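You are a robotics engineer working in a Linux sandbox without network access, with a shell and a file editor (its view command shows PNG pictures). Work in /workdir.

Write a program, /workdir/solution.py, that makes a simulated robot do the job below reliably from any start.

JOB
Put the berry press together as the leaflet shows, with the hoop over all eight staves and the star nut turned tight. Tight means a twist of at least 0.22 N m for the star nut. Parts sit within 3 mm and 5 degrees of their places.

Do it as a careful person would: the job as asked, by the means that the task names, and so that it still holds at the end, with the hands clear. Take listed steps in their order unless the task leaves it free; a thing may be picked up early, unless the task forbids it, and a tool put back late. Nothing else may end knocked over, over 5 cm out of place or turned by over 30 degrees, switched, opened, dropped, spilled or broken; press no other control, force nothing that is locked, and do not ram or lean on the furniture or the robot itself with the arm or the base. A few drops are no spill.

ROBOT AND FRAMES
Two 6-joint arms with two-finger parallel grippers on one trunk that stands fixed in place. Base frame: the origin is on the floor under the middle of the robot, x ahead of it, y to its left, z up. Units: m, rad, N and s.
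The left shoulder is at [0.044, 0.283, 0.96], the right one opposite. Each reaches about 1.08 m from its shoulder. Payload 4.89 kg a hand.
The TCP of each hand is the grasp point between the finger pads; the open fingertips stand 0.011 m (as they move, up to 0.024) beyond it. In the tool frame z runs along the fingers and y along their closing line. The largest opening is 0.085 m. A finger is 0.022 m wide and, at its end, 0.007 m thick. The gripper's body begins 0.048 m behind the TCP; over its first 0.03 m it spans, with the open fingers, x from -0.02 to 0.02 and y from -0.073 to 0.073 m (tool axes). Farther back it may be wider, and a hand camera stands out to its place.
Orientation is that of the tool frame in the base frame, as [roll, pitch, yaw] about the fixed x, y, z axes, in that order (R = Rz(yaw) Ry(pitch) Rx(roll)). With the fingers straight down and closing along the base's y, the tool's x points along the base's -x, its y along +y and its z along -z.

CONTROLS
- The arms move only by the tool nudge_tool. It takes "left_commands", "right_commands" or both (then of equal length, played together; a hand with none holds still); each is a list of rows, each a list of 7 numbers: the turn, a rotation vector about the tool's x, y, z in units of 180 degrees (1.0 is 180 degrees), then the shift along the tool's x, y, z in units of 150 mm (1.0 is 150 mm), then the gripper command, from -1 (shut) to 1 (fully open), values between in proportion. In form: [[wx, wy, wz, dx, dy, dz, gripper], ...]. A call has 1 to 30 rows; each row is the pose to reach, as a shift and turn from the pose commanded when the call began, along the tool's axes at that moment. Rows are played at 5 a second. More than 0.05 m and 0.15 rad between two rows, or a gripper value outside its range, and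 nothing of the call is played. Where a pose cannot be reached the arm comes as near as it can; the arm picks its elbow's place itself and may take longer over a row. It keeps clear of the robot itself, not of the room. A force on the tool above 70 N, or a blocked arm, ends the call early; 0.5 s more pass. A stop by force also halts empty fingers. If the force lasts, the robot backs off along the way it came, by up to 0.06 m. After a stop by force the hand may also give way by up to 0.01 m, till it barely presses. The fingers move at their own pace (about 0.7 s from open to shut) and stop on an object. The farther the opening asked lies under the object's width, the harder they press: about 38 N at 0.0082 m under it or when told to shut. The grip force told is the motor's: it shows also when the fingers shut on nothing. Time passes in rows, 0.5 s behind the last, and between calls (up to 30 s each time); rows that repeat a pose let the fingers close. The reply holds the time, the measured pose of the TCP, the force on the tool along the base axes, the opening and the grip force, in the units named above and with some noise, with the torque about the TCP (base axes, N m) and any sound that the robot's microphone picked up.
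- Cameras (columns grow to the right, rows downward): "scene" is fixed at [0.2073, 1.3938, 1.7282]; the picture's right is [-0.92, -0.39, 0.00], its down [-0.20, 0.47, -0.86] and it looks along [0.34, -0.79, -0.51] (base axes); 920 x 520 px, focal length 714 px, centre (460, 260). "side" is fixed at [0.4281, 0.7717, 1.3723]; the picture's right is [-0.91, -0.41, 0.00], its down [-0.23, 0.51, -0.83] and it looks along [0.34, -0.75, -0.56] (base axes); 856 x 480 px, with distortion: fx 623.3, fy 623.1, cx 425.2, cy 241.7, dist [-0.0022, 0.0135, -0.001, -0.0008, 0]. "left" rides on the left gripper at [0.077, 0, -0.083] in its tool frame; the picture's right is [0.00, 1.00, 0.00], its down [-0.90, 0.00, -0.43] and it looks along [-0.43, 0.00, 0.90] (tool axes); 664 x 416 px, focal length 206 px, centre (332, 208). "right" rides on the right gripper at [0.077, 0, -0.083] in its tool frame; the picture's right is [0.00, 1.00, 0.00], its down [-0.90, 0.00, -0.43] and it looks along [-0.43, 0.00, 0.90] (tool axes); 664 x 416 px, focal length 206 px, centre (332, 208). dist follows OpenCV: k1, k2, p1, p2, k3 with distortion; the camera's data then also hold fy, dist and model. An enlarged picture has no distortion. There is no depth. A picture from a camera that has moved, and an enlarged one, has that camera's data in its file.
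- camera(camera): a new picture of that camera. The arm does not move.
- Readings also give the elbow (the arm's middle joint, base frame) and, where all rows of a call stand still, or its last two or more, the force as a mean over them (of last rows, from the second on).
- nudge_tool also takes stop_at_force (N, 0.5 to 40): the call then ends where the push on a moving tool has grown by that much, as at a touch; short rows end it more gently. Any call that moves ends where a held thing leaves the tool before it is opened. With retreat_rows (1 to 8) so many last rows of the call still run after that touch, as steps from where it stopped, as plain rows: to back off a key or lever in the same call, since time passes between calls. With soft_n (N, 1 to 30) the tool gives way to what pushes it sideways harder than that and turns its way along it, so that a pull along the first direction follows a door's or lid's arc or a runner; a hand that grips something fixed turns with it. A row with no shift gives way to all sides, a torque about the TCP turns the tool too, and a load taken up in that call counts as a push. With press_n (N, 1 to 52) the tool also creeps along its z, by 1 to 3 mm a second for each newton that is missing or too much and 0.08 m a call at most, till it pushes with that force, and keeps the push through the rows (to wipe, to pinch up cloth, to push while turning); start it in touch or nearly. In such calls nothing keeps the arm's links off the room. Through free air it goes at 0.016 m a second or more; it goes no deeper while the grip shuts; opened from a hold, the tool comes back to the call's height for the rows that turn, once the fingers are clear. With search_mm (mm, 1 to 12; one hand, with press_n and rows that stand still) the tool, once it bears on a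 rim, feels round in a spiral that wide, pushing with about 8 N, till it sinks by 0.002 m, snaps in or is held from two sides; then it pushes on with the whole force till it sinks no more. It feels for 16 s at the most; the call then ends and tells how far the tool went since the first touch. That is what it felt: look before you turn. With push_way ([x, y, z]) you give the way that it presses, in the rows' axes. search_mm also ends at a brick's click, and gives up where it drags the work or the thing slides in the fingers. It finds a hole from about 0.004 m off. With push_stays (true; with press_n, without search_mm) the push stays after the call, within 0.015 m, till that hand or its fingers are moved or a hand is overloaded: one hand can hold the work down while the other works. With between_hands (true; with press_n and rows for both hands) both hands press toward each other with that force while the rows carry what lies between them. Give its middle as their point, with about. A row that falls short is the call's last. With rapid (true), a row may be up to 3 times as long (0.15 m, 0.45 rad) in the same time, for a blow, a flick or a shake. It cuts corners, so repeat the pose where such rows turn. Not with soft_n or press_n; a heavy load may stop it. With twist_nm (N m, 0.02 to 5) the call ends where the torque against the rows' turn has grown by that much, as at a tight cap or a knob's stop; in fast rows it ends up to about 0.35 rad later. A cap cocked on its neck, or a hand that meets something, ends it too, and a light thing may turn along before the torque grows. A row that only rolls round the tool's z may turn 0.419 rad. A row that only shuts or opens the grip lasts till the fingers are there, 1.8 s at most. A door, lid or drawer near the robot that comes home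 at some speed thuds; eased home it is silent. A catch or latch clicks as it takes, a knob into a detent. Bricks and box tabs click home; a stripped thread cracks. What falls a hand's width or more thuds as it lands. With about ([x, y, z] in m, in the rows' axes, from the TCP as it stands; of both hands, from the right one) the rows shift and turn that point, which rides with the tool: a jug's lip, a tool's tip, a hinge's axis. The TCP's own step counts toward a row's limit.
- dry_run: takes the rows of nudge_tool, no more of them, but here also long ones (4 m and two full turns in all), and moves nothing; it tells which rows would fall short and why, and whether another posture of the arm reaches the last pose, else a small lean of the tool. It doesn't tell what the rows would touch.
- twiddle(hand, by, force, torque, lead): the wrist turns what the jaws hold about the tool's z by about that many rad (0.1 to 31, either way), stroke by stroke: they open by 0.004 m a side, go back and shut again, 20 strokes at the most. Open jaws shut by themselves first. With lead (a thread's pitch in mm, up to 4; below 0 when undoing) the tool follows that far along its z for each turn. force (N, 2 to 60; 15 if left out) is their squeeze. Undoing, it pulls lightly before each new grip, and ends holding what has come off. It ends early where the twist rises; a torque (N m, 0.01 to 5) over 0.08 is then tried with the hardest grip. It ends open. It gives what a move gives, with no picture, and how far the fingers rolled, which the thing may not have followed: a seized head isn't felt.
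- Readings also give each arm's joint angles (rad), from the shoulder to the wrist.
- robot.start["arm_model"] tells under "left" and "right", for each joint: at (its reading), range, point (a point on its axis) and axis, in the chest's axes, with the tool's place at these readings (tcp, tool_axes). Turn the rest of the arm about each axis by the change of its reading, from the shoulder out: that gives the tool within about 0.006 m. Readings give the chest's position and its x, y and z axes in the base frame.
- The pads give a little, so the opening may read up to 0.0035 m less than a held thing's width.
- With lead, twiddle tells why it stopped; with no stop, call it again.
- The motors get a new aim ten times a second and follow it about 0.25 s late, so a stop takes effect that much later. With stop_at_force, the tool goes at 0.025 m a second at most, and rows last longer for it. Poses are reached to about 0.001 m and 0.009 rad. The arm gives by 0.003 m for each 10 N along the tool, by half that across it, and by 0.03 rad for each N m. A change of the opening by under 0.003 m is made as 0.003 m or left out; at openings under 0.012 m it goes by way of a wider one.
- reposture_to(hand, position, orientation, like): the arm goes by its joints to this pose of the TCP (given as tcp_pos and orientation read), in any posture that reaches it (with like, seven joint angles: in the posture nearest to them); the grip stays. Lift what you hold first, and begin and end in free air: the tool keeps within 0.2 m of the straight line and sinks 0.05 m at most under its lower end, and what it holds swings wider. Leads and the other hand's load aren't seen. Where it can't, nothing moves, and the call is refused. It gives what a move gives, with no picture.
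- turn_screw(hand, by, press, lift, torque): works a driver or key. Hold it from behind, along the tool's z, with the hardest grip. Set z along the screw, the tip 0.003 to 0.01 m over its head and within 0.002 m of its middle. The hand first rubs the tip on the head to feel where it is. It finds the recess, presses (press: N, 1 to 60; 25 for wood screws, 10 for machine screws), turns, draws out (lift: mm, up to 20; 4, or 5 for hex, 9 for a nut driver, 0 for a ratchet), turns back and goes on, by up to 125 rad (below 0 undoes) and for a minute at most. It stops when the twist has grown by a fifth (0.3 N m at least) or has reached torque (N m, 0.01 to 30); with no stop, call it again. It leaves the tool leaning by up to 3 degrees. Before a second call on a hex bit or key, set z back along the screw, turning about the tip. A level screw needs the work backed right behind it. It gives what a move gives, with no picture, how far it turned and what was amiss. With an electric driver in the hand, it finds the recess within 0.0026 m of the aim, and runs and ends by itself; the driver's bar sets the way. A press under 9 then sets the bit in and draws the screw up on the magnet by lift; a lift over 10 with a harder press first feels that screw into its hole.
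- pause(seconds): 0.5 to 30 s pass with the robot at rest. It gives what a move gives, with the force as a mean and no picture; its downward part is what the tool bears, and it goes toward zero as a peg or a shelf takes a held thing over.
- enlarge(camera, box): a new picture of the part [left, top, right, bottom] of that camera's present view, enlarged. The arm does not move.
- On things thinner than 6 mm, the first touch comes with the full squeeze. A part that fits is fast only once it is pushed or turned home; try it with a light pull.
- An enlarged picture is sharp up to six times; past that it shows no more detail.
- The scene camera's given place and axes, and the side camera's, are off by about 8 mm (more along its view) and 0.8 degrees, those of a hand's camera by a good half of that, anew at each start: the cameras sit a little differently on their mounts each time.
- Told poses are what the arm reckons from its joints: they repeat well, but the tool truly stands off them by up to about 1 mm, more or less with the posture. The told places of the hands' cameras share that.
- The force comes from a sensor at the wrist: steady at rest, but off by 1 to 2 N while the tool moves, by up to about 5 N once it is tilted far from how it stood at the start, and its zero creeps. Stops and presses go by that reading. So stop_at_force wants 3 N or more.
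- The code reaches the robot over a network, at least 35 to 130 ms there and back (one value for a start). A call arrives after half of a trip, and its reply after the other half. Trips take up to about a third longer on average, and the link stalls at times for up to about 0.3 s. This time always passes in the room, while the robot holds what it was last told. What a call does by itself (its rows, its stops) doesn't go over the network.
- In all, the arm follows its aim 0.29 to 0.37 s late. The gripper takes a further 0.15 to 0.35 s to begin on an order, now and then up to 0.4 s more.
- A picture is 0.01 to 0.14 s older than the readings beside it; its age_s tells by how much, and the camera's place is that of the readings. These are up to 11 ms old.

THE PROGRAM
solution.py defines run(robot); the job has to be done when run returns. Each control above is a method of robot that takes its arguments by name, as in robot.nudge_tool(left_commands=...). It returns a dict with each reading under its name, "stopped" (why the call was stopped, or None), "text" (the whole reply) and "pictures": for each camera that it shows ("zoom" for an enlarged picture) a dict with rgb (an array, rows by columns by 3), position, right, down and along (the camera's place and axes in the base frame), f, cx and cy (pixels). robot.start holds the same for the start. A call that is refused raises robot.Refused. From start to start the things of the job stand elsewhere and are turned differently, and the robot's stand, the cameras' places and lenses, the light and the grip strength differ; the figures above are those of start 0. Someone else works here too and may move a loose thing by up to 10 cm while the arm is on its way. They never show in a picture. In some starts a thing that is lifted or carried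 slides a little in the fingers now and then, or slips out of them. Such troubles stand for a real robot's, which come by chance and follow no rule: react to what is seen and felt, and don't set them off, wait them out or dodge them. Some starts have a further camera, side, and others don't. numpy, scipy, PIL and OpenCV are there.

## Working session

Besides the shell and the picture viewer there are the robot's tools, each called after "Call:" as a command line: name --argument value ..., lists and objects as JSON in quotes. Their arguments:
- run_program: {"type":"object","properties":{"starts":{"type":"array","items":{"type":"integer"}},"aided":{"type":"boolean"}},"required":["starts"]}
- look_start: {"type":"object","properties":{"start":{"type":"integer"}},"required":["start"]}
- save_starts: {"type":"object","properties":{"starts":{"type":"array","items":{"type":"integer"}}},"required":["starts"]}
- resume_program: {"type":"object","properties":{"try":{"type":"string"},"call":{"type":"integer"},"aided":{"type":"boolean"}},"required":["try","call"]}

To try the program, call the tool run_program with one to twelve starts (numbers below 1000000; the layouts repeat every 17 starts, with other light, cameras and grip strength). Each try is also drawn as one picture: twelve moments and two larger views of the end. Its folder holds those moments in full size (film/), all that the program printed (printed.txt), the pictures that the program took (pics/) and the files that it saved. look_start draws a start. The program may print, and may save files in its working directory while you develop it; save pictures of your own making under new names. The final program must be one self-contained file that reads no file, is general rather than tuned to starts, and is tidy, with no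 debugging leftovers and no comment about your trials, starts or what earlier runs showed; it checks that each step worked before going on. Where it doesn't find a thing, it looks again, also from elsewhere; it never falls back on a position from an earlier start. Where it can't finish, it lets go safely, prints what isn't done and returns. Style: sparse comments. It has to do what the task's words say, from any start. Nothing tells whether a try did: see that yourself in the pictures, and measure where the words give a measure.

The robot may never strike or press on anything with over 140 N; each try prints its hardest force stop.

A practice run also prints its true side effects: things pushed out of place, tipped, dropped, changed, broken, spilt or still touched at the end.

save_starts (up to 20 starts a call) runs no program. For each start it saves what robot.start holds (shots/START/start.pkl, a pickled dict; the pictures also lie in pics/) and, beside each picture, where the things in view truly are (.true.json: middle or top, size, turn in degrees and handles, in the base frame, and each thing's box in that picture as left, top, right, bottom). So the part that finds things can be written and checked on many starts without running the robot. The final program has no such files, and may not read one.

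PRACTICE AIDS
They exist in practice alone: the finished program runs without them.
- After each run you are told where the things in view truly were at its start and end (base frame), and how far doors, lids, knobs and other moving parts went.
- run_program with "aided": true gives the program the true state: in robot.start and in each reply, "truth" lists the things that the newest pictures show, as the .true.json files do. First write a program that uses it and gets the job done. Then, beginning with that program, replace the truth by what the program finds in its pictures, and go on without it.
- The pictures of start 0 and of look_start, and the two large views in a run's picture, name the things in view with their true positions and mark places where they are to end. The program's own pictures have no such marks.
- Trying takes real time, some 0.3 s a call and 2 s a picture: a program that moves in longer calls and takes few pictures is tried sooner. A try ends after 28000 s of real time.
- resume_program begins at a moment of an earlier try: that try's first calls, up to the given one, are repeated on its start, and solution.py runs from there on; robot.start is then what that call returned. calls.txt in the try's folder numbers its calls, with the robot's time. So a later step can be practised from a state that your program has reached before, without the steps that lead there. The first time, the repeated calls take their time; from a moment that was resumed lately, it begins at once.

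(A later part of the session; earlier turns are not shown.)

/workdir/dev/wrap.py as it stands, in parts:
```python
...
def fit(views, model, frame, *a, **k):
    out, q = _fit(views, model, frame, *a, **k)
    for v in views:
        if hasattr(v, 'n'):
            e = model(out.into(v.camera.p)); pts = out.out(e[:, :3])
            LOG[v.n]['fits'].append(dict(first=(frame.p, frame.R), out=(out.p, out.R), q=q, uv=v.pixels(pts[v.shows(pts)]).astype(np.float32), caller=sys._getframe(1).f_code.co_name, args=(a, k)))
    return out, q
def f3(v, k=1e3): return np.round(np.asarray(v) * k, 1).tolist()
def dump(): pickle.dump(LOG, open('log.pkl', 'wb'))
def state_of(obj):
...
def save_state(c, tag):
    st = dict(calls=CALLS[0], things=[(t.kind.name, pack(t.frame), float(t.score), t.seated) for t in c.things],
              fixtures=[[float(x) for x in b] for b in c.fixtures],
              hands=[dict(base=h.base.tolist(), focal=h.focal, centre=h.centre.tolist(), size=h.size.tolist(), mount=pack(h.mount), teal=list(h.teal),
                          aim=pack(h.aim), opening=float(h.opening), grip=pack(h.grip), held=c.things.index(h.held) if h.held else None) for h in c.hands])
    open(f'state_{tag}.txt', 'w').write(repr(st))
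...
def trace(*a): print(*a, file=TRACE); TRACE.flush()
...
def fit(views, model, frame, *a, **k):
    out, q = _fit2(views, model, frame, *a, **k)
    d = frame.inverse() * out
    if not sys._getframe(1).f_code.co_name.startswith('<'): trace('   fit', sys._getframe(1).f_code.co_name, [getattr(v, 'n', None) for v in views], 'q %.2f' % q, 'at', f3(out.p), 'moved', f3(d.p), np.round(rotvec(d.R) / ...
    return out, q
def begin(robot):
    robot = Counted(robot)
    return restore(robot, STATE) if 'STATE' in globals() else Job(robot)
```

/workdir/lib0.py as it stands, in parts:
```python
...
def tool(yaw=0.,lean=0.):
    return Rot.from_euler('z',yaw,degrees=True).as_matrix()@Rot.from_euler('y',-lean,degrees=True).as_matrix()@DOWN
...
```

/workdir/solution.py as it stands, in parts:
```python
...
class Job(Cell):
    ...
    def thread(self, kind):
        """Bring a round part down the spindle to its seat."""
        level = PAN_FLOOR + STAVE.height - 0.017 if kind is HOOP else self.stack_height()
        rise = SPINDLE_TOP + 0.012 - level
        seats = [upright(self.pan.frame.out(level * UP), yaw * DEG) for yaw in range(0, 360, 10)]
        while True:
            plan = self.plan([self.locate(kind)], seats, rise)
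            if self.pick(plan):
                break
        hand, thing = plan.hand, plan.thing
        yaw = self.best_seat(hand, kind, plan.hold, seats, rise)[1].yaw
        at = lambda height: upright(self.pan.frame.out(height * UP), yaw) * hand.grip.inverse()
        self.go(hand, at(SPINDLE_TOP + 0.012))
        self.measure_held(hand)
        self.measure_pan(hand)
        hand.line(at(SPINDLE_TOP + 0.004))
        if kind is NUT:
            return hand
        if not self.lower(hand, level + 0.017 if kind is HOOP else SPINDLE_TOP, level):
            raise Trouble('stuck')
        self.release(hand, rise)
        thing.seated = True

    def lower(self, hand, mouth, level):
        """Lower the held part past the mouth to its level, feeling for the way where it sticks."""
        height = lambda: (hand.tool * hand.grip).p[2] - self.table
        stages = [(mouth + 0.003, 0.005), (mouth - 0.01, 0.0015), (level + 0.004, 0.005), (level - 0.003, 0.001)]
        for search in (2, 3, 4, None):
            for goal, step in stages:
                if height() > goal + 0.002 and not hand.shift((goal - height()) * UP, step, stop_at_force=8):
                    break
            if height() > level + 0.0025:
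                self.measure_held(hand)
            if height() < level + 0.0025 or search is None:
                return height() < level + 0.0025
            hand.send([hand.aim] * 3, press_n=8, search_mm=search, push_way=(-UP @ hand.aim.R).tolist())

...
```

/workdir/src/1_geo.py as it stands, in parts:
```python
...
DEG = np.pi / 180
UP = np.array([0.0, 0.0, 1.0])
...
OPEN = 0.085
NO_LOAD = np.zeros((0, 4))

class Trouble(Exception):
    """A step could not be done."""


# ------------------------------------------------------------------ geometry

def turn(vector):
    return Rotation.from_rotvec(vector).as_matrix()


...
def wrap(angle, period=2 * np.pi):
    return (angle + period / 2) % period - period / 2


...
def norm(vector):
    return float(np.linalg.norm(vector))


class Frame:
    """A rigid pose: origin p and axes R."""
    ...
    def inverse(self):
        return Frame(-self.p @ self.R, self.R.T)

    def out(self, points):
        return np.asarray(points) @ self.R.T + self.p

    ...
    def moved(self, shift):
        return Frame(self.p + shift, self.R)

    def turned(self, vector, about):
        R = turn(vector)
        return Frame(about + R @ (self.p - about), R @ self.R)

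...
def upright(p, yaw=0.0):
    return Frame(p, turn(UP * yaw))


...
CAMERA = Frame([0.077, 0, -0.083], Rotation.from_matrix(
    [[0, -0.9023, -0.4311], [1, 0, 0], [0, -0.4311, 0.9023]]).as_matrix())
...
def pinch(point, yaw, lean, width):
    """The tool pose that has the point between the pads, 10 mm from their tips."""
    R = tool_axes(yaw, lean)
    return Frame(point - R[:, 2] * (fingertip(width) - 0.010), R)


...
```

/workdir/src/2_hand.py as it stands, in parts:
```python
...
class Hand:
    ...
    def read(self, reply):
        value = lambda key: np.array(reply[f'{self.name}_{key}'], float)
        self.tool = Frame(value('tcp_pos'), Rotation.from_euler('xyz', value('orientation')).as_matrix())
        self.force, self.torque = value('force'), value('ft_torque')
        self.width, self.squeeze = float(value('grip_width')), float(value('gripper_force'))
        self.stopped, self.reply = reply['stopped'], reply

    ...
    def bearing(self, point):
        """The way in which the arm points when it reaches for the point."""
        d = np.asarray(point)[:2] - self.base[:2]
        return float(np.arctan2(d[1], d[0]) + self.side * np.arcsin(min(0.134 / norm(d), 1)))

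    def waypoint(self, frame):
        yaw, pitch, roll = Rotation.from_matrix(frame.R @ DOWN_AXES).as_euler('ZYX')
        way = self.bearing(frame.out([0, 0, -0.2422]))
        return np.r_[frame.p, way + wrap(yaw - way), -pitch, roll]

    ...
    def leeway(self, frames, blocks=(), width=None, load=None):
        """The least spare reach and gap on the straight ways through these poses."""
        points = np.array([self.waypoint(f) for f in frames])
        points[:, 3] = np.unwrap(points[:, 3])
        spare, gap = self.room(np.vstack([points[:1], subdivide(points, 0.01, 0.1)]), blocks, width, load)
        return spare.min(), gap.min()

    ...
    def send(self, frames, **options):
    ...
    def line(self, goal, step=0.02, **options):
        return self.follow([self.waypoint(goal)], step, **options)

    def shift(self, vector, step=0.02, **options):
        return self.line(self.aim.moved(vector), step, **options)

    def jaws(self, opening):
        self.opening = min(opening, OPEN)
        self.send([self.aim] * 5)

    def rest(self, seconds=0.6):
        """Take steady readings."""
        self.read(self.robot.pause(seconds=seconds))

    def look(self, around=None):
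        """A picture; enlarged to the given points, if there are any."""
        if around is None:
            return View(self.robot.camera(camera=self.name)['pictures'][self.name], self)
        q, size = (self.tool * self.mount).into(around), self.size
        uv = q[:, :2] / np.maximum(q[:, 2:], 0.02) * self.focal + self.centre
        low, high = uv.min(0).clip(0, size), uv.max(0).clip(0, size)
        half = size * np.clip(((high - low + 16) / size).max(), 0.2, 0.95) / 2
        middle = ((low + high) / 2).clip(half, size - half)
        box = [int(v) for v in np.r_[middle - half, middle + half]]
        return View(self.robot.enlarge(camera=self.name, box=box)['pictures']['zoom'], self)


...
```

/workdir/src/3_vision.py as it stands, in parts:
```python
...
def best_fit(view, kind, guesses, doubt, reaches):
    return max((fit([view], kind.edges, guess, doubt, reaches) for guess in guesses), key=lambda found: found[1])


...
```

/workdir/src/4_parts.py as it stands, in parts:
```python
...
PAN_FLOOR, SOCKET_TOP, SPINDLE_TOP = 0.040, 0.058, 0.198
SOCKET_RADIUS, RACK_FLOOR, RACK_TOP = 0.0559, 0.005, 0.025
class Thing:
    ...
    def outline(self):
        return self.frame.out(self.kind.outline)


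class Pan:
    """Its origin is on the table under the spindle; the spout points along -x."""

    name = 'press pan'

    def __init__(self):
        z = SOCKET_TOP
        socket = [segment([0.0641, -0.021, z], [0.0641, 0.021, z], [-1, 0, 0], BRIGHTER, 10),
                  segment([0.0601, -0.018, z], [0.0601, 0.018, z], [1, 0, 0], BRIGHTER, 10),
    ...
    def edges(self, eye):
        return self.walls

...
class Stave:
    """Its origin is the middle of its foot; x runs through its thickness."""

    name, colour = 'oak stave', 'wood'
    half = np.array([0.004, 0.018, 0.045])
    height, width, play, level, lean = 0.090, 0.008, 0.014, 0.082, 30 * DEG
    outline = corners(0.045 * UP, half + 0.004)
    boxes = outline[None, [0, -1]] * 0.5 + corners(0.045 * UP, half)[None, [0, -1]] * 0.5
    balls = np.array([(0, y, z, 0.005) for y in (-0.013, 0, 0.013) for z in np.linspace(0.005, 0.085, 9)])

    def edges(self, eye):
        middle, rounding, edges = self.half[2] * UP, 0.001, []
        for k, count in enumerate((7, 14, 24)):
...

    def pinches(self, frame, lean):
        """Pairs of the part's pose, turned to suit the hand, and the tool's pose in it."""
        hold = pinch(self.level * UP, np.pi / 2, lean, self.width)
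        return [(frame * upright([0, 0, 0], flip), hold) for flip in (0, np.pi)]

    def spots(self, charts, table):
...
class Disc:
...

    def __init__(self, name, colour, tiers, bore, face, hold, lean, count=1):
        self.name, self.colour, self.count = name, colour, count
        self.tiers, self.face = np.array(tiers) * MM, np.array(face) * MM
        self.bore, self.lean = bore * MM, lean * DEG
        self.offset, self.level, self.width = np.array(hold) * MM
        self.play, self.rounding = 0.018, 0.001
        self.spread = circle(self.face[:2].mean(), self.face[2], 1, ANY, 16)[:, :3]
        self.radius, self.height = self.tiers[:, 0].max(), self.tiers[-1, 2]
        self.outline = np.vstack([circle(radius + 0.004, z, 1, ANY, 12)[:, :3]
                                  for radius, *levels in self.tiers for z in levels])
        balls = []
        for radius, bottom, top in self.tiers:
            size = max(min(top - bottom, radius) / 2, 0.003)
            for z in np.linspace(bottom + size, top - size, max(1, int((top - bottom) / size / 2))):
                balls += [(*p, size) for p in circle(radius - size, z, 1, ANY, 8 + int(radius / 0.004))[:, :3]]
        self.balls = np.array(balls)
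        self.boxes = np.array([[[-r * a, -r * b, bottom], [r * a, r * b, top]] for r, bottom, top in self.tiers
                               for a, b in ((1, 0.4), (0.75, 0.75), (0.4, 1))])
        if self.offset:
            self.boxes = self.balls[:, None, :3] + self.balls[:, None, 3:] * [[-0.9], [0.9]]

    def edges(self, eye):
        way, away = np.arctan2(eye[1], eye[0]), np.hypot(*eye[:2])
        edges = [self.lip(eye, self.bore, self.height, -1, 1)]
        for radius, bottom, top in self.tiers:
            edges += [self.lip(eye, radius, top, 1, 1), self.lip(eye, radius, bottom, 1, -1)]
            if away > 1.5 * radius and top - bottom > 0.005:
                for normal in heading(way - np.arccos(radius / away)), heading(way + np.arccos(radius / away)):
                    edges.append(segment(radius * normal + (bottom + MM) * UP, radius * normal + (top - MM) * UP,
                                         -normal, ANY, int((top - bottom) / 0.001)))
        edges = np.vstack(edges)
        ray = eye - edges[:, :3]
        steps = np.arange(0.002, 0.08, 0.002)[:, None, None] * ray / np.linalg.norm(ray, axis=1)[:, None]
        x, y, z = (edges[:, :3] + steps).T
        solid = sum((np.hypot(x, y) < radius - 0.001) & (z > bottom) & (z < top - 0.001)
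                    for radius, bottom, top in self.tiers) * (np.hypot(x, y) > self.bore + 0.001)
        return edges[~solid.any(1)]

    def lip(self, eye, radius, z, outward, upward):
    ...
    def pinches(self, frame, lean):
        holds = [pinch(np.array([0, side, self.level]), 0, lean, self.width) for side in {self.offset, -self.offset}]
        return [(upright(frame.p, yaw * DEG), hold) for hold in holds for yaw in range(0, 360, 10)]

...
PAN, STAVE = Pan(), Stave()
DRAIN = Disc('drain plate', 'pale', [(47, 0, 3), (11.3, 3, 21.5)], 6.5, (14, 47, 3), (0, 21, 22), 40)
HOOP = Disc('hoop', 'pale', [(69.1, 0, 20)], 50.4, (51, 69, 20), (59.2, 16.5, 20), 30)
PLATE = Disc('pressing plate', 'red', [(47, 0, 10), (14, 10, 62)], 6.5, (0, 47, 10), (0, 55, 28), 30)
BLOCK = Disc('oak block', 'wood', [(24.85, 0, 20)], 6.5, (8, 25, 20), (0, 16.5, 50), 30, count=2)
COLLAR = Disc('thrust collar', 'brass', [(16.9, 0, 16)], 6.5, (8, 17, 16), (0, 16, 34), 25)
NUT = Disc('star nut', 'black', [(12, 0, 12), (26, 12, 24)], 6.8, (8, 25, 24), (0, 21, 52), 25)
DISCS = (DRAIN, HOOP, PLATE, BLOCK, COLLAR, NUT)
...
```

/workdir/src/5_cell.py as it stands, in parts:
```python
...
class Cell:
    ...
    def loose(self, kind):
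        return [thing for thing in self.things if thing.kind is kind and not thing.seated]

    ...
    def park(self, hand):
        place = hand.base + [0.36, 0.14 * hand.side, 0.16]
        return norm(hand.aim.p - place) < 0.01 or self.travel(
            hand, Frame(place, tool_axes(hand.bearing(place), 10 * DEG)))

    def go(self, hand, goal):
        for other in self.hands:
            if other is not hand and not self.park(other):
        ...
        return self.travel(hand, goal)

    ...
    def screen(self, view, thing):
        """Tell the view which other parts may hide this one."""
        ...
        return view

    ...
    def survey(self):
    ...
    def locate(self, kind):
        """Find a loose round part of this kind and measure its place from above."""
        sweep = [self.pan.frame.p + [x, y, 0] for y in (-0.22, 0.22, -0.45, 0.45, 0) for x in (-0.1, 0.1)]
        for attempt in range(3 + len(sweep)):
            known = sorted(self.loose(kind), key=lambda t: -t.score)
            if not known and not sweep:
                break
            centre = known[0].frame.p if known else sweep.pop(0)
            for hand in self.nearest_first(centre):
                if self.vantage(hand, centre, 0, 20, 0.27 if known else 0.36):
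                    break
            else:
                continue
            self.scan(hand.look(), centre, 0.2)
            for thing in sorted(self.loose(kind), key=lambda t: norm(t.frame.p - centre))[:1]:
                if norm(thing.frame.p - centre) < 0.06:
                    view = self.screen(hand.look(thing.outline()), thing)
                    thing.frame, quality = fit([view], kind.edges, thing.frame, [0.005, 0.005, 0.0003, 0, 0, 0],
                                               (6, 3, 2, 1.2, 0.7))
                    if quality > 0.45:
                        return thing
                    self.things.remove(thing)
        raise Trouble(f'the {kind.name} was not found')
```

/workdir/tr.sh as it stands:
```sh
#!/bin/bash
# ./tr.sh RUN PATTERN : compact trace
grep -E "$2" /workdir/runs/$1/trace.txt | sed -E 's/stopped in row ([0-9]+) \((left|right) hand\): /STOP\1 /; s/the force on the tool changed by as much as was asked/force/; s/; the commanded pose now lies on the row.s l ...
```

```bash
cd /workdir
python3 - <<'E'
s=open('src/1_geo.py').read()
s=s.replace('''class Trouble(Exception):
    """A step could not be done."""
''','''class Trouble(Exception):
    """A step cannot be done."""


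class Mishap(Trouble):
    """A step went wrong in a way that another try may mend."""
''')
open('src/1_geo.py','w').write(s)

s=open('src/4_parts.py').read()
s=s.replace("""    def pinches(self, frame, lean):
        \"\"\"Pairs of the part's pose, turned to suit the hand, and the tool's pose in it.\"\"\"
        hold = pinch(self.level * UP, np.pi / 2, lean, self.width)
        return [(frame * upright([0, 0, 0], flip), hold) for flip in (0, np.pi)]
""","""    def holds(self, lean):
        return [pinch(self.level * UP, np.pi / 2, lean, self.width)]
""")
s=s.replace("""    def pinches(self, frame, lean):
        holds = [pinch(np.array([0, side, self.level]), 0, lean, self.width) for side in {self.offset, -self.offset}]
        return [(upright(frame.p, yaw * DEG), hold) for hold in holds for yaw in range(0, 360, 10)]
""","""    def holds(self, lean):
        return [pinch(np.array([0, side, self.level]), 0, lean, self.width) for side in {self.offset, -self.offset}]
""")
s=s.replace("""    name, colour = 'oak stave', 'wood'
""","""    name, colour, symmetry = 'oak stave', 'wood', 2
""")
s=s.replace("lean, count=1):\n        self.name, self.colour, self.count = name, colour, count\n",
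"lean, count=1, lobes=0):\n        self.name, self.colour, self.count = name, colour, count\n        self.lobes, self.symmetry = lobes, lobes or 36\n")
s=s.replace("""        return edges[~solid.any(1)]
""","""        edges = edges[~solid.any(1)]
        if self.lobes:
            x, y = edges[:, :2].T
            bump = np.cos(self.lobes * np.arctan2(y, x)).clip(0) * (np.hypot(x, y) > 0.9 * self.radius)
            edges[:, :2] *= 1 + 0.058 * bump[:, None]
        return edges
""")
s=s.replace("[(12, 0, 12), (26, 12, 24)], 6.8, (8, 25, 24), (0, 21, 52), 25)","[(12, 0, 12), (25.4, 12, 24)], 6.6, (8, 25, 24), (0, 21, 51), 25, lobes=6)")
s=s.replace("""class Pan:""","""def likes(frame, symmetry):
    \"\"\"The poses that a part of this symmetry cannot be told from.\"\"\"
    return [frame * upright([0, 0, 0], 2 * np.pi * k / symmetry) for k in range(symmetry)]


class Pan:""")
open('src/4_parts.py','w').write(s)

s=open('src/5_cell.py').read()
s=s.replace("""                    thing.frame, quality = fit([view], kind.edges, thing.frame, [0.005, 0.005, 0.0003, 0, 0, 0],
                                               (6, 3, 2, 1.2, 0.7))
""","""                    guesses = likes(thing.frame, 4 * kind.lobes)[:4] or [thing.frame]
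                    thing.frame, quality = best_fit(view, kind, guesses, [0.005, 0.005, 0.0003, 0, 0, 0.02 * kind.lobes],
                                                    (6, 3, 2, 1.2, 0.7))
""")
open('src/5_cell.py','w').write(s)

s=open('src/2_hand.py').read()
s=s.replace("""    def look(self""","""    def twist(self, idle):
        \"\"\"The torque about the vertical, less what the idle force reading adds at the sensor.\"\"\"
        return float((self.torque + np.cross(0.155 * self.tool.R[:, 2], idle))[2])

    def look(self""")
open('src/2_hand.py','w').write(s)
E
cat > src/6_job.py <<'E'
# ------------------------------------------------------------------ the job

Plan = namedtuple('Plan', 'merit hand thing frame hold')
PITCH, TIGHT = 0.00175, 0.36


class Job(Cell):

    # -------------------------------------------------------------- planning

    def rate(self, hand, tool, rise, blocks, width):
        """The merit of going straight down to this pose from so high above; below 0 if it won't do."""
        spare, gap = hand.leeway([tool, tool.moved(rise * UP)], blocks, width, NO_LOAD)
        if spare < 0.003 or gap < 0.001:
            return -1.0
        twist = wrap(hand.waypoint(tool)[3] - hand.bearing(tool.p))
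        return 2 + min(spare, 0.03) / 0.03 + 2 * min(gap, 0.02) / 0.02 - 0.4 * abs(twist)

    def best_seat(self, hand, kind, hold, seat, rise):
        """The merit and the turn of the seat that suits this hold best."""
        blocks, seats = self.blocks()[1:], likes(seat, 2 if kind is STAVE else 36)
        merits = np.array([self.rate(hand, turned * hold, rise, blocks, kind.width + 0.008) for turned in seats])
        return merits.max(), seats[merits.argmax()]

    def plan(self, things, seat, rise):
        """The hand, part and hold that suit both the picking and the placing."""
        kind = things[0].kind
        for extra in (0, 5, 10):
            plans = []
            for hand, hold in itertools.product(self.hands, kind.holds(kind.lean + extra * DEG)):
                placing = self.best_seat(hand, kind, hold, seat, rise)[0]
                for thing in things if placing > 0 else ():
                    blocks = self.blocks(thing)[1:]
                    for frame in likes(thing.frame, kind.symmetry):
                        picking = self.rate(hand, frame * hold, 0.06, blocks, kind.width + kind.play)
                        if picking > 0:
                            plans.append(Plan(picking + placing - 3 * abs(frame.p[1] - hand.base[1])
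                                              - self.in_shade(thing, frame * hold), hand, thing, frame, hold))
            if plans:
                return max(plans, key=lambda plan: plan.merit)
        raise Trouble(f'no hand can bring the {kind.name} to its place')

    def in_shade(self, thing, tool):
        """Whether a stave stands between the camera and the thing."""
        between = 0.4 * thing.frame.p + 0.6 * (tool * CAMERA).p
        return any(norm((other.frame.p - between)[:2]) < 0.02 for other in self.loose(STAVE) if other is not thing)

    # -------------------------------------------------------------- handling

    def pick(self, plan):
        hand, thing, kind = plan.hand, plan.thing, plan.thing.kind
        thing.frame = plan.frame
        hand.opening = min(kind.width + kind.play, OPEN)
        if not self.go(hand, (thing.frame * plan.hold).moved(0.045 * UP)):
            raise Mishap(f'the way to the {kind.name} was blocked')
        view = self.screen(hand.look(thing.outline()), thing)
        if kind is STAVE:
            frame, quality = fit([view], kind.above_rack, thing.frame, [0.002, 0.0003, 0.0005, 0, 0, 0.005])
        else:
            frame, quality = fit([view], kind.edges, thing.frame, [0.002, 0.002, 0.0005, 0, 0, 0.01 * kind.lobes])
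        if quality < 0.5:
            raise Mishap(f'the {kind.name} was no longer where it had been seen')
        thing.frame, tool = frame, frame * plan.hold
        if not (hand.line(tool.moved(0.025 * UP)) and hand.line(tool, 0.005, stop_at_force=8)):
            raise Mishap(f'the fingers met something on their way to the {kind.name}')
        hand.jaws(0)
        if abs(hand.width - kind.width) > 0.004:
            raise Mishap(f'the fingers missed the {kind.name}')
        grip, centred = hand.tool.inverse() * frame, plan.hold.inverse()
        hand.held, hand.grip = thing, Frame([grip.p[0], centred.p[1], grip.p[2]], centred.R)
        hand.shift(0.03 * UP, 0.01)

    def check_held(self, hand):
        if hand.width < hand.held.kind.width - 0.005:
            raise Mishap(f'the {hand.held.kind.name} slipped out of the fingers')

    def measure_held(self, hand):
        """Measure how the part sits in the fingers."""
        self.check_held(hand)
        thing, kind = hand.held, hand.held.kind
        thing.frame = hand.tool * hand.grip
        view = self.screen(hand.look(thing.outline()), thing)
        if kind is STAVE:
            doubt = [0.001, 0.001, 0.002, 0.01, 0.01, 0.003]
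        else:
            doubt = [0.002, 0.001, 0.002, 0.01, 0.03, 0.02 * kind.lobes]
        thing.frame, quality = fit([view], kind.edges, thing.frame, doubt, pivot=kind.level * UP)
        hand.grip = hand.tool.inverse() * thing.frame

    def measure_pan(self, hand):
        view = self.screen(hand.look(self.pan.outline()), self.pan)
        frame, _ = fit([view], lambda eye: PAN.rim, self.pan.frame, [0.002, 0.002, 0.0005, 0, 0, 0], (4, 2, 1))
        frame, quality = fit([view], PAN.edges, frame, [0.001] * 3 + [0, 0, 0.005], (1.2, 0.7, 0.5))
        if quality < 0.5:
            raise Mishap('the pan was no longer where it had been seen')
        self.pan.frame = frame

    def bring(self, hand, seat, height):
        """The tool pose that holds the part so high above its seat, which is given in the pan's frame."""
        return (self.pan.frame * seat).moved(height * UP) * hand.grip.inverse()

    def lower(self, hand, mouth, level):
        """Lower the held part past the mouth to its level, feeling for the way where it sticks."""
        def height():
            return (hand.tool * hand.grip).p[2] - self.table

        stages = [(mouth + 0.003, 0.005), (mouth - 0.01, 0.0015), (level + 0.004, 0.005), (level - 0.003, 0.001)]
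        for search in (2, 3, 4, 0):
            for goal, step in stages:
                if height() > goal + 0.002 and not hand.shift((goal - height()) * UP, step, stop_at_force=7):
                    break
            self.check_held(hand)
            if height() > level + 0.0025:
                self.measure_held(hand)
            if height() < level + 0.0025:
                return
            if search:
                hand.send([hand.aim] * 3, press_n=8, search_mm=search, push_way=(-UP @ hand.aim.R).tolist())
        raise Mishap(f'the {hand.held.kind.name} would not go down to its seat')

    def release(self, hand):
        thing = hand.held
        thing.frame, hand.held = hand.tool * hand.grip, None
        hand.jaws(thing.kind.width + 0.008)

    def confirm(self, hand, thing, seat):
        """See that the part sits where it belongs."""
        view = self.screen(hand.look(thing.outline()), thing)
        frame, quality = fit([view], thing.kind.edges, thing.frame, [0.001, 0.001, 0.002, 0.01, 0.01, 0.003])
        thing.frame, thing.seated = self.pan.frame * seat, True

    # -------------------------------------------------------------- the steps

    def stack_height(self):
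        return PAN_FLOOR + sum(t.kind.height for t in self.things if t.seated and t.kind not in (STAVE, HOOP))

    def set_part(self, kind, socket=None):
        """Fetch one part and lower it into its socket or down the spindle."""
        if kind is STAVE:
            seat = upright([0, 0, 0], socket * np.pi / 4) * Frame([SOCKET_RADIUS, 0, PAN_FLOOR])
            mouth, clear, aside = SOCKET_TOP, SOCKET_TOP, 0.01 * (self.pan.frame * seat).R[:, 0]
        else:
            top = PAN_FLOOR + STAVE.height
            seat = Frame((top - 0.017 if kind is HOOP else self.stack_height()) * UP)
            mouth, clear, aside = top if kind is HOOP else SPINDLE_TOP, SPINDLE_TOP, 0 * UP
        level = seat.p[2]
        rise = clear + 0.013 - level
        plan = self.plan(self.loose(STAVE) if kind is STAVE else [self.locate(kind)], self.pan.frame * seat, rise)
        hand, thing = plan.hand, plan.thing
        self.pick(plan)
        self.check_held(hand)
        seat = self.pan.frame.inverse() * self.best_seat(hand, kind, plan.hold, self.pan.frame * seat, rise)[1]
        if kind is NUT:
            first, span = self.plan_strokes(hand, plan.hold)
            seat = upright(seat.p, first - self.pan.frame.yaw)
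        arrived = self.go(hand, self.bring(hand, seat, rise).moved(aside))
        self.check_held(hand)
        if not arrived:
            raise Mishap(f'the way to the pan was blocked')
        self.measure_held(hand)
        self.measure_pan(hand)
        hand.line(self.bring(hand, seat, rise - 0.01), 0.005)
        if kind is NUT:
            self.lower(hand, mouth, mouth - 0.007)
            return self.screw_down(hand, plan.hold, seat, span)
        self.lower(hand, mouth, level)
        self.release(hand)
        hand.shift(rise * UP)
        self.confirm(hand, thing, seat)

    def plan_strokes(self, hand, hold):
        """The heading at which the nut's strokes begin, and how far they turn."""
        blocks, seats = self.blocks()[1:], likes(upright(self.pan.frame.out(self.stack_height() * UP)), 36)
        merits = np.array([self.rate(hand, seat * hold, 0.035, blocks, NUT.width + 0.012) for seat in seats])
        for steps, least in ((18, 3.5), (12, 2.5), (6, 0)):
            worst = np.min([np.roll(merits, k) for k in range(steps + 1)], 0)
            if worst.max() > least:
                return seats[worst.argmax()].yaw, steps * 10 * DEG
        raise Trouble('there is no room to turn the star nut')

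    def swing(self, hand, angle, lead=0.0, step=0.12, **options):
        """Turn the hand about the spindle."""
        count = int(abs(angle) / step) + 1
        angles = angle * np.minimum(np.arange(1, count + 2) / count, 1)
        return hand.send([hand.aim.turned(a * UP, self.pan.frame.p).moved(lead * a / 2 / np.pi * UP) for a in angles],
                         **options)

    def screw_down(self, hand, hold, seat, span):
        """Turn the nut, stroke by stroke, till it sits on the collar and takes the full twist."""
        nut, idle, snug = hand.held, hand.idle, False
        hand.shift(-0.0015 * UP)
        for stroke in range(int(9 * 2 * np.pi / span)):
            left, twist = span, 0.0
            while left > DEG and twist < TIGHT:
                angle = min(left, (4 if snug else 30) * DEG)
                self.swing(hand, -angle, PITCH)
                twist, left = hand.twist(idle), left - angle
                snug = snug or twist > 0.12
            hand.rest()
            loaded = hand.torque[2]
            self.release(hand)
            hand.rest()
            idle, twist = hand.force, loaded - hand.torque[2]
            view = hand.look(nut.outline())
            nut.frame, quality = fit([view], NUT.edges, Frame([*self.pan.frame.p[:2], nut.frame.p[2]], nut.frame.R),
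                                     [0.0005, 0.0005, 0.002, 0, 0, 0.1])
            above = nut.frame.p[2] - self.table - seat.p[2]
            print('stroke', stroke, f3(above), round(twist, 2), round(quality, 2), snug)
            if twist > TIGHT - 0.06 and above < 0.0025:
                nut.seated = True
                hand.shift(0.04 * UP)
                return
            snug = twist > 0.1
            self.swing(hand, span - left, step=0.14)
            hand.line(self.pan.frame * seat.moved(above * UP) * hold)
            hand.jaws(0)
            hand.held, hand.grip = nut, hold.inverse()
        raise Trouble('the star nut did not become tight')

    def back_off(self):
        """After a mishap: let go of what is not held, and rise."""
        for hand in self.hands:
            if hand.held is None and hand.opening == 0:
                hand.jaws(hand.width + 0.012)
                hand.shift(0.05 * UP)

    def attempt(self, kind, socket=None):
        for _ in range(4):
            try:
                return self.set_part(kind, socket)
            except Mishap as mishap:
                print(f'{mishap}; trying again')
                if any(hand.held for hand in self.hands):
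                    raise
                self.back_off()
        raise Trouble(f'the {kind.name} could not be put in its place')


E
python3 - <<'E'
s=open('/workdir/src/6_job.py').read()
s=s.replace("""        self.measure_pan(hand)
        hand.line(self.bring(hand, seat, rise - 0.01), 0.005)
        if kind is NUT:
            self.lower(hand, mouth, mouth - 0.007)
            return self.screw_down(hand, plan.hold, seat, span)""","""        self.measure_pan(hand)
        hand.line(self.bring(hand, seat, rise - 0.01), 0.005)
        if kind is NUT:
            idle = hand.force
            self.lower(hand, mouth, mouth - 0.009)
            return self.screw_down(hand, plan.hold, seat, span, idle)""")
s=s.replace("def screw_down(self, hand, hold, seat, span):","def screw_down(self, hand, hold, seat, span, idle):").replace("nut, idle, snug = hand.held, hand.idle, False","nut, snug = hand.held, False")
s=s.replace("""        stages = [(mouth + 0.003, 0.005), (mouth - 0.01, 0.0015), (level + 0.004""","""        stages = [(mouth + 0.003, 0.005), (max(mouth - 0.01, level + 0.002), 0.0015), (level + 0.004""")
open('/workdir/src/6_job.py','w').write(s)
E
cat > dev/t_full.py <<'E'
def run(robot):
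    c = begin(robot)
    steps = [(DRAIN, None)] + [(STAVE, k) for k in (7, 0, 1, 6, 2, 5, 3, 4)] + [(k, None) for k in (HOOP, PLATE, BLOCK, BLOCK, COLLAR, NUT)]
    try:
        if 'STATE' not in globals():
            c.survey(); save_state(c, 0)
        for n, (kind, socket) in enumerate(steps):
            if n < sum(t.seated for t in c.things): continue
            trace('STEP', n, kind.name, socket)
            c.attempt(kind, socket); save_state(c, n + 1)
        for h in c.hands: c.park(h)
        print('done')
    except Exception:
        traceback.print_exc(file=sys.stdout, limit=-2)
        for h in c.hands: h.look()
    dump()
E
sed -i 's/^def dump/def dump/' dev/wrap.py; ./res.sh 011_start0 collar dev/t_full.py
```

```text
'calls': 268
```

```bash
cd /workdir && ls && wc -l src/* dev/*
```

```text
dev
fit0.py
kin.py
lay.py
lib0.py
mk.sh
mont.py
pics
res.sh
runs
shots
solution.py
src
start0
t1.py
tr.sh
  157 src/1_geo.py
  180 src/2_hand.py
  212 src/3_vision.py
  217 src/4_parts.py
  186 src/5_cell.py
  239 src/6_job.py
   27 dev/off.py
   13 dev/t_a.py
    9 dev/t_b.py
   26 dev/t_c.py
   16 dev/t_full.py
   13 dev/t_survey.py
   92 dev/wrap.py
 1387 total
```

```bash
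cd /workdir && cat src/1_geo.py src/2_hand.py
```

```text
"""Assemble the berry press in the leaflet's order.

The hand cameras find the parts by colour and size, and measure them by fitting
edge models. The hands lean, so that the spindle passes beside the gripper and
every part can be carried down to its seat.
"""
import itertools
from collections import namedtuple

import cv2
import numpy as np
from scipy.spatial.transform import Rotation

MM = 1e-3
DEG = np.pi / 180
UP = np.array([0.0, 0.0, 1.0])
DOWN_AXES = np.diag([-1.0, 1.0, -1.0])
OPEN = 0.085
NO_LOAD = np.zeros((0, 4))


class Trouble(Exception):
    """A step cannot be done."""


class Mishap(Trouble):
    """A step went wrong in a way that another try may mend."""


# ------------------------------------------------------------------ geometry

def turn(vector):
    return Rotation.from_rotvec(vector).as_matrix()


def rotvec(matrix):
    return Rotation.from_matrix(matrix).as_rotvec()


def wrap(angle, period=2 * np.pi):
    return (angle + period / 2) % period - period / 2


def heading(angle):
    return np.array([np.cos(angle), np.sin(angle), 0.0])


def norm(vector):
    return float(np.linalg.norm(vector))


class Frame:
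    """A rigid pose: origin p and axes R."""

    def __init__(self, p, R=np.eye(3)):
        self.p, self.R = np.array(p, float), np.array(R, float)

    def __mul__(self, other):
        return Frame(self.out(other.p), self.R @ other.R)

    def inverse(self):
        return Frame(-self.p @ self.R, self.R.T)

    def out(self, points):
        return np.asarray(points) @ self.R.T + self.p

    def into(self, points):
        return (np.asarray(points) - self.p) @ self.R

    def moved(self, shift):
        return Frame(self.p + shift, self.R)

    def turned(self, vector, about):
        R = turn(vector)
        return Frame(about + R @ (self.p - about), R @ self.R)

    @property
    def yaw(self):
        return float(np.arctan2(self.R[1, 0], self.R[0, 0]))

    @property
    def tilt(self):
        return float(np.arccos(np.clip(self.R[2, 2], -1, 1)))


def upright(p, yaw=0.0):
    return Frame(p, turn(UP * yaw))


def tool_axes(yaw, lean, roll=0.0):
    """Fingers down, then leant to point towards yaw, with the camera on the low side."""
    angles = np.stack(np.broadcast_arrays(yaw, -np.asarray(lean), roll), -1)
    return Rotation.from_euler('ZYX', angles).as_matrix() @ DOWN_AXES


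# ------------------------------------------------------------------ the gripper

CAMERA = Frame([0.077, 0, -0.083], Rotation.from_matrix(
    [[0, -0.9023, -0.4311], [1, 0, 0], [0, -0.4311, 0.9023]]).as_matrix())


def fingertip(width):
    """How far the fingertips stand beyond the TCP at this opening."""
    return np.sqrt(0.057 ** 2 - (width / 2 - 0.006) ** 2) - 0.0332


def pinch(point, yaw, lean, width):
    """The tool pose that has the point between the pads, 10 mm from their tips."""
    R = tool_axes(yaw, lean)
    return Frame(point - R[:, 2] * (fingertip(width) - 0.010), R)


def gripper_boxes(width):
    """Boxes (low corner, high corner) that hide things from the hand's own camera."""
    y, z = width / 2, fingertip(width)
    half = [([-0.012, y + 0.001, z - 0.04], [0.012, y + 0.0085, z + 0.001]),
            ([-0.009, y + 0.001, z - 0.04], [0.009, y + 0.016, z - 0.005]),
            ([-0.02, y - 0.002, z - 0.065], [0.02, y + 0.04, z - 0.033]),
            ([-0.021, 0, -0.11], [0.021, 0.078, z - 0.06])]
    mirror = [([a[0], -b[1], a[2]], [b[0], -a[1], b[2]]) for a, b in half]
    return np.array(half + mirror)


def gripper_balls(width):
    """Balls (x, y, z, radius) that make up the hand, in the tool frame."""
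    y, z = width / 2, fingertip(width)
    balls = [(0, 0, d, 0.042) for d in (-0.125, -0.16, -0.2)]
    balls += [(0, 0, -0.2422, 0.06), (0.08, 0, -0.1, 0.022), (0.055, 0, -0.115, 0.012),
              (-0.045, 0, -0.097, 0.018), (-0.045, 0, -0.117, 0.018), (0, 0, -0.07, 0.022)]
    for side in (-1, 1):
        for x in (-0.005, 0.005):
            balls += [(x, side * (y + 0.006), z - d, 0.007) for d in (0.006, 0.017, 0.028)]
        elbow = np.array([0, side * (y + 0.024), z - 0.053])
        knuckle = np.array([0, side * 0.06, -0.078])
        balls += [(*(elbow + (knuckle - elbow) * t), 0.016) for t in (0, 0.5, 1)]
        balls += [(0, side * (y + 0.008), z - 0.048, 0.018), (0, side * 0.028, -0.075, 0.022)]
    return np.array(balls)


# ------------------------------------------------------------------ obstacles

Block = namedtuple('Block', 'x y top radius half_x half_y yaw bore', defaults=(0.0, 0.0, 0.0, 0.0))


def clearance(balls, blocks):
    """The least gap between balls (..., n, 4) and upright blocks with round corners."""
    gap = np.full(balls.shape[:-1], 1.0)
    for b in blocks:
        dx, dy = balls[..., 0] - b.x, balls[..., 1] - b.y
        c, s = np.cos(b.yaw), np.sin(b.yaw)
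        flat = np.hypot(np.maximum(abs(c * dx + s * dy) - b.half_x, 0),
                        np.maximum(abs(c * dy - s * dx) - b.half_y, 0))
        flat = np.maximum(np.maximum(flat - b.radius, b.bore - flat), 0)
        gap = np.minimum(gap, np.hypot(flat, np.maximum(balls[..., 2] - b.top, 0)))
    return (gap - balls[..., 3]).min(-1)


# ------------------------------------------------------------------ the arms

class Hand:
    """One arm. A waypoint is (x, y, z, yaw, lean, roll), see tool_axes."""

    REACH = 0.8172

    def __init__(self, robot, name):
        self.robot, self.name = robot, name
        self.side = 1 if name == 'left' else -1
        start = robot.start
        self.base = np.add(start['chest position'], start['arm_model'][name]['point'][0])
        picture = start['pictures'][name]
        self.focal, self.centre = picture['f'], np.array([picture['cx'], picture['cy']])
        self.size = np.array(picture['rgb'].shape[1::-1])
        self.mount, self.teal = CAMERA, (-0.34, 0.0, 4.8)
        self.held, self.grip = None, None
        self.read(start)
        self.aim, self.opening = self.tool, min(self.width, OPEN)
        self.dice = np.random.default_rng(0)

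    def read(self, reply):
        value = lambda key: np.array(reply[f'{self.name}_{key}'], float)
        self.tool = Frame(value('tcp_pos'), Rotation.from_euler('xyz', value('orientation')).as_matrix())
        self.force, self.torque = value('force'), value('ft_torque')
        self.width, self.squeeze = float(value('grip_width')), float(value('gripper_force'))
        self.stopped, self.reply = reply['stopped'], reply

    @property
    def load(self):
        """Balls that make up the held part, in the tool frame."""
        if self.held is None:
            return NO_LOAD
        balls = self.held.kind.balls
        return np.c_[self.grip.out(balls[:, :3]), balls[:, 3]]

    def bearing(self, point):
        """The way in which the arm points when it reaches for the point."""
        d = np.asarray(point)[:2] - self.base[:2]
        return float(np.arctan2(d[1], d[0]) + self.side * np.arcsin(min(0.134 / norm(d), 1)))

    def waypoint(self, frame):
        yaw, pitch, roll = Rotation.from_matrix(frame.R @ DOWN_AXES).as_euler('ZYX')
        way = self.bearing(frame.out([0, 0, -0.2422]))
        return np.r_[frame.p, way + wrap(yaw - way), -pitch, roll]

    def posture(self, points):
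        """For waypoints: spare reach (below 0 if out of bounds), tool axes, balls of the arm."""
        R = tool_axes(*points[:, 3:].T)
        wrist = points[:, :3] - 0.2422 * R[:, :, 2] - self.base
        far = np.maximum(np.hypot(wrist[:, 0], wrist[:, 1]), 0.135)
        way = np.arctan2(wrist[:, 1], wrist[:, 0]) + self.side * np.arcsin(0.134 / far)
        ahead = np.c_[np.cos(way), np.sin(way), 0 * way]
        across = np.cross(UP, ahead)
        link = np.cross(R[:, :, 2], across)
        bend = np.linalg.norm(link, axis=1)
        link /= bend[:, None]
        joint = wrist - 0.0997 * link
        out, up = (joint * ahead).sum(1), joint[:, 2]
        span = np.hypot(out, up)
        spin = np.arctan2((link * R[:, :, 1]).sum(1), -(link * R[:, :, 0]).sum(1))
        within = ((abs(spin) < 168 * DEG) & (abs(points[:, 3] - way + spin) < np.pi)
                  & (bend > 0.4) & (out > 0.2) & (span > 0.26))
        rise = np.arctan2(up, out) + np.arccos(np.clip((span ** 2 + 0.0268) / (0.85 * span), -1, 1))
        elbow = 0.425 * (np.cos(rise)[:, None] * ahead + np.sin(rise)[:, None] * UP)
        end = joint + self.side * 0.134 * across
        centres = [wrist, joint, (joint + end) / 2, end] + [end + (elbow - end) * t for t in (0.2, 0.4, 0.6)]
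        balls = np.stack(centres, 1) + self.base
        balls = np.concatenate([balls, np.full(balls.shape[:2] + (1,), 0.062)], 2)
        return np.where(within, self.REACH - span, -1.0), R, balls

    def room(self, points, blocks, width=None, load=None):
        """For waypoints: spare reach and the gap to the blocks."""
        spare, R, arm = self.posture(points)
        own = np.vstack([gripper_balls(max(self.width, self.opening) if width is None else width),
                         self.load if load is None else load])
        centres = np.einsum('nij,kj->nki', R, own[:, :3]) + points[:, None, :3]
        balls = np.concatenate([centres, np.broadcast_to(own[:, 3:], centres.shape[:2] + (1,))], 2)
        return spare, clearance(np.concatenate([balls, arm], 1), blocks)

    def leeway(self, frames, blocks=(), width=None, load=None):
        """The least spare reach and gap on the straight ways through these poses."""
        points = np.array([self.waypoint(f) for f in frames])
        points[:, 3] = np.unwrap(points[:, 3])
        spare, gap = self.room(np.vstack([points[:1], subdivide(points, 0.01, 0.1)]), blocks, width, load)
        return spare.min(), gap.min()

    def route(self, goal, blocks):
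        """Waypoints to the goal that stay in reach and clear of the blocks, or None."""
        a, b = self.waypoint(self.aim), self.waypoint(goal)
        spare, gap = self.room(np.array([a, b]), blocks)
        if spare[1] < 0.002:
            return None
        least_spare, least_gap = min(0.004, spare.min() - 1e-4), np.minimum(gap - 0.001, 0.015)

        def detours():
            yield []
            for lift in (0.0, 0.02, 0.05, 0.1, 0.17):
                top = max(a[2], b[2]) + lift
                yield [np.r_[a[:2], top, a[3:]], np.r_[b[:2], top, b[3:]]]
            for k in range(400):
                spread = 0.05 + 0.25 * k / 400
                vias = []
                for t in np.sort(self.dice.uniform(-0.3, 1.3, 1 + k % 3).clip(0, 1)):
                    via = a + (b - a) * t
                    via[3] = a[3] + (b[3] - a[3]) * np.clip(t + self.dice.normal(0, 0.3), 0, 1)
                    via[:3] += spread * (self.dice.normal(0, 0.35, 3) + UP * self.dice.uniform()
                                         - heading(self.bearing(via)) * self.dice.uniform(0, 0.7))
                    vias.append(via)
                yield vias

        for vias in detours():
            path = np.array([a, *vias, b])
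            points = subdivide(path, 0.008, 0.06)
            if self.posture(points)[0].min() < least_spare:
                continue
            gap = self.room(points, blocks)[1]
            away = [np.linalg.norm(points[:, :3] - end[:3], axis=1) * 0.2 for end in (a, b)]
            if (gap >= np.minimum(0.015, np.minimum(least_gap[0] + away[0], least_gap[1] + away[1]))).all():
                return path[1:]
        return None

    def send(self, frames, **options):
        rows = [[*(rotvec(self.aim.R.T @ f.R) / np.pi).tolist(), *(self.aim.into(f.p) / 0.15).tolist(),
                 2 * float(self.opening) / OPEN - 1] for f in frames]
        self.read(self.robot.nudge_tool(**{self.name + '_commands': rows}, **options))
        miss = frames[-1].inverse() * self.tool
        error = max(norm(miss.p), 0.1 * norm(rotvec(miss.R)))
        # Rows count from the commanded pose, which stops and presses change: let the readings correct it.
        trust = 1.0 if self.stopped or error > 0.0013 else 0.3 if norm(frames[-1].p - self.aim.p) > 0.03 else 0.0
        self.aim = frames[-1] * Frame(trust * miss.p, turn(trust * rotvec(miss.R)))
        return not self.stopped and error < 0.008

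    def follow(self, path, step=0.04, swing=0.12, **options):
        """Go through the waypoints; False if the arm stopped on the way."""
        points = subdivide(np.vstack([self.waypoint(self.aim), path]), step, swing)
        frames = [Frame(q[:3], tool_axes(*q[3:])) for q in points]
        frames.append(frames[-1])
        calls = np.array_split(np.arange(len(frames)), -(-len(frames) // min(30, int(2.9 / swing))))
        return all(self.send([frames[k] for k in rows], **options) for rows in calls)

    def line(self, goal, step=0.02, **options):
        return self.follow([self.waypoint(goal)], step, **options)

    def shift(self, vector, step=0.02, **options):
        return self.line(self.aim.moved(vector), step, **options)

    def jaws(self, opening):
        self.opening = min(opening, OPEN)
        self.send([self.aim] * 5)

    def rest(self, seconds=0.6):
        """Take steady readings."""
        self.read(self.robot.pause(seconds=seconds))

    def twist(self, idle):
        """The torque about the vertical, less what the idle force reading adds at the sensor."""
        return float((self.torque + np.cross(0.155 * self.tool.R[:, 2], idle))[2])

    def look(self, around=None):
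        """A picture; enlarged to the given points, if there are any."""
        if around is None:
            return View(self.robot.camera(camera=self.name)['pictures'][self.name], self)
        q, size = (self.tool * self.mount).into(around), self.size
        uv = q[:, :2] / np.maximum(q[:, 2:], 0.02) * self.focal + self.centre
        low, high = uv.min(0).clip(0, size), uv.max(0).clip(0, size)
        half = size * np.clip(((high - low + 16) / size).max(), 0.2, 0.95) / 2
        middle = ((low + high) / 2).clip(half, size - half)
        box = [int(v) for v in np.r_[middle - half, middle + half]]
        return View(self.robot.enlarge(camera=self.name, box=box)['pictures']['zoom'], self)


def subdivide(points, step, swing):
    out = []
        count = max(1, int(np.ceil(max(norm(b[:3] - a[:3]) / step, abs(b[3:] - a[3:]).sum() / swing))))
        out += [a + (b - a) * (k + 1) / count for k in range(count)]
    return np.array(out or points)
```

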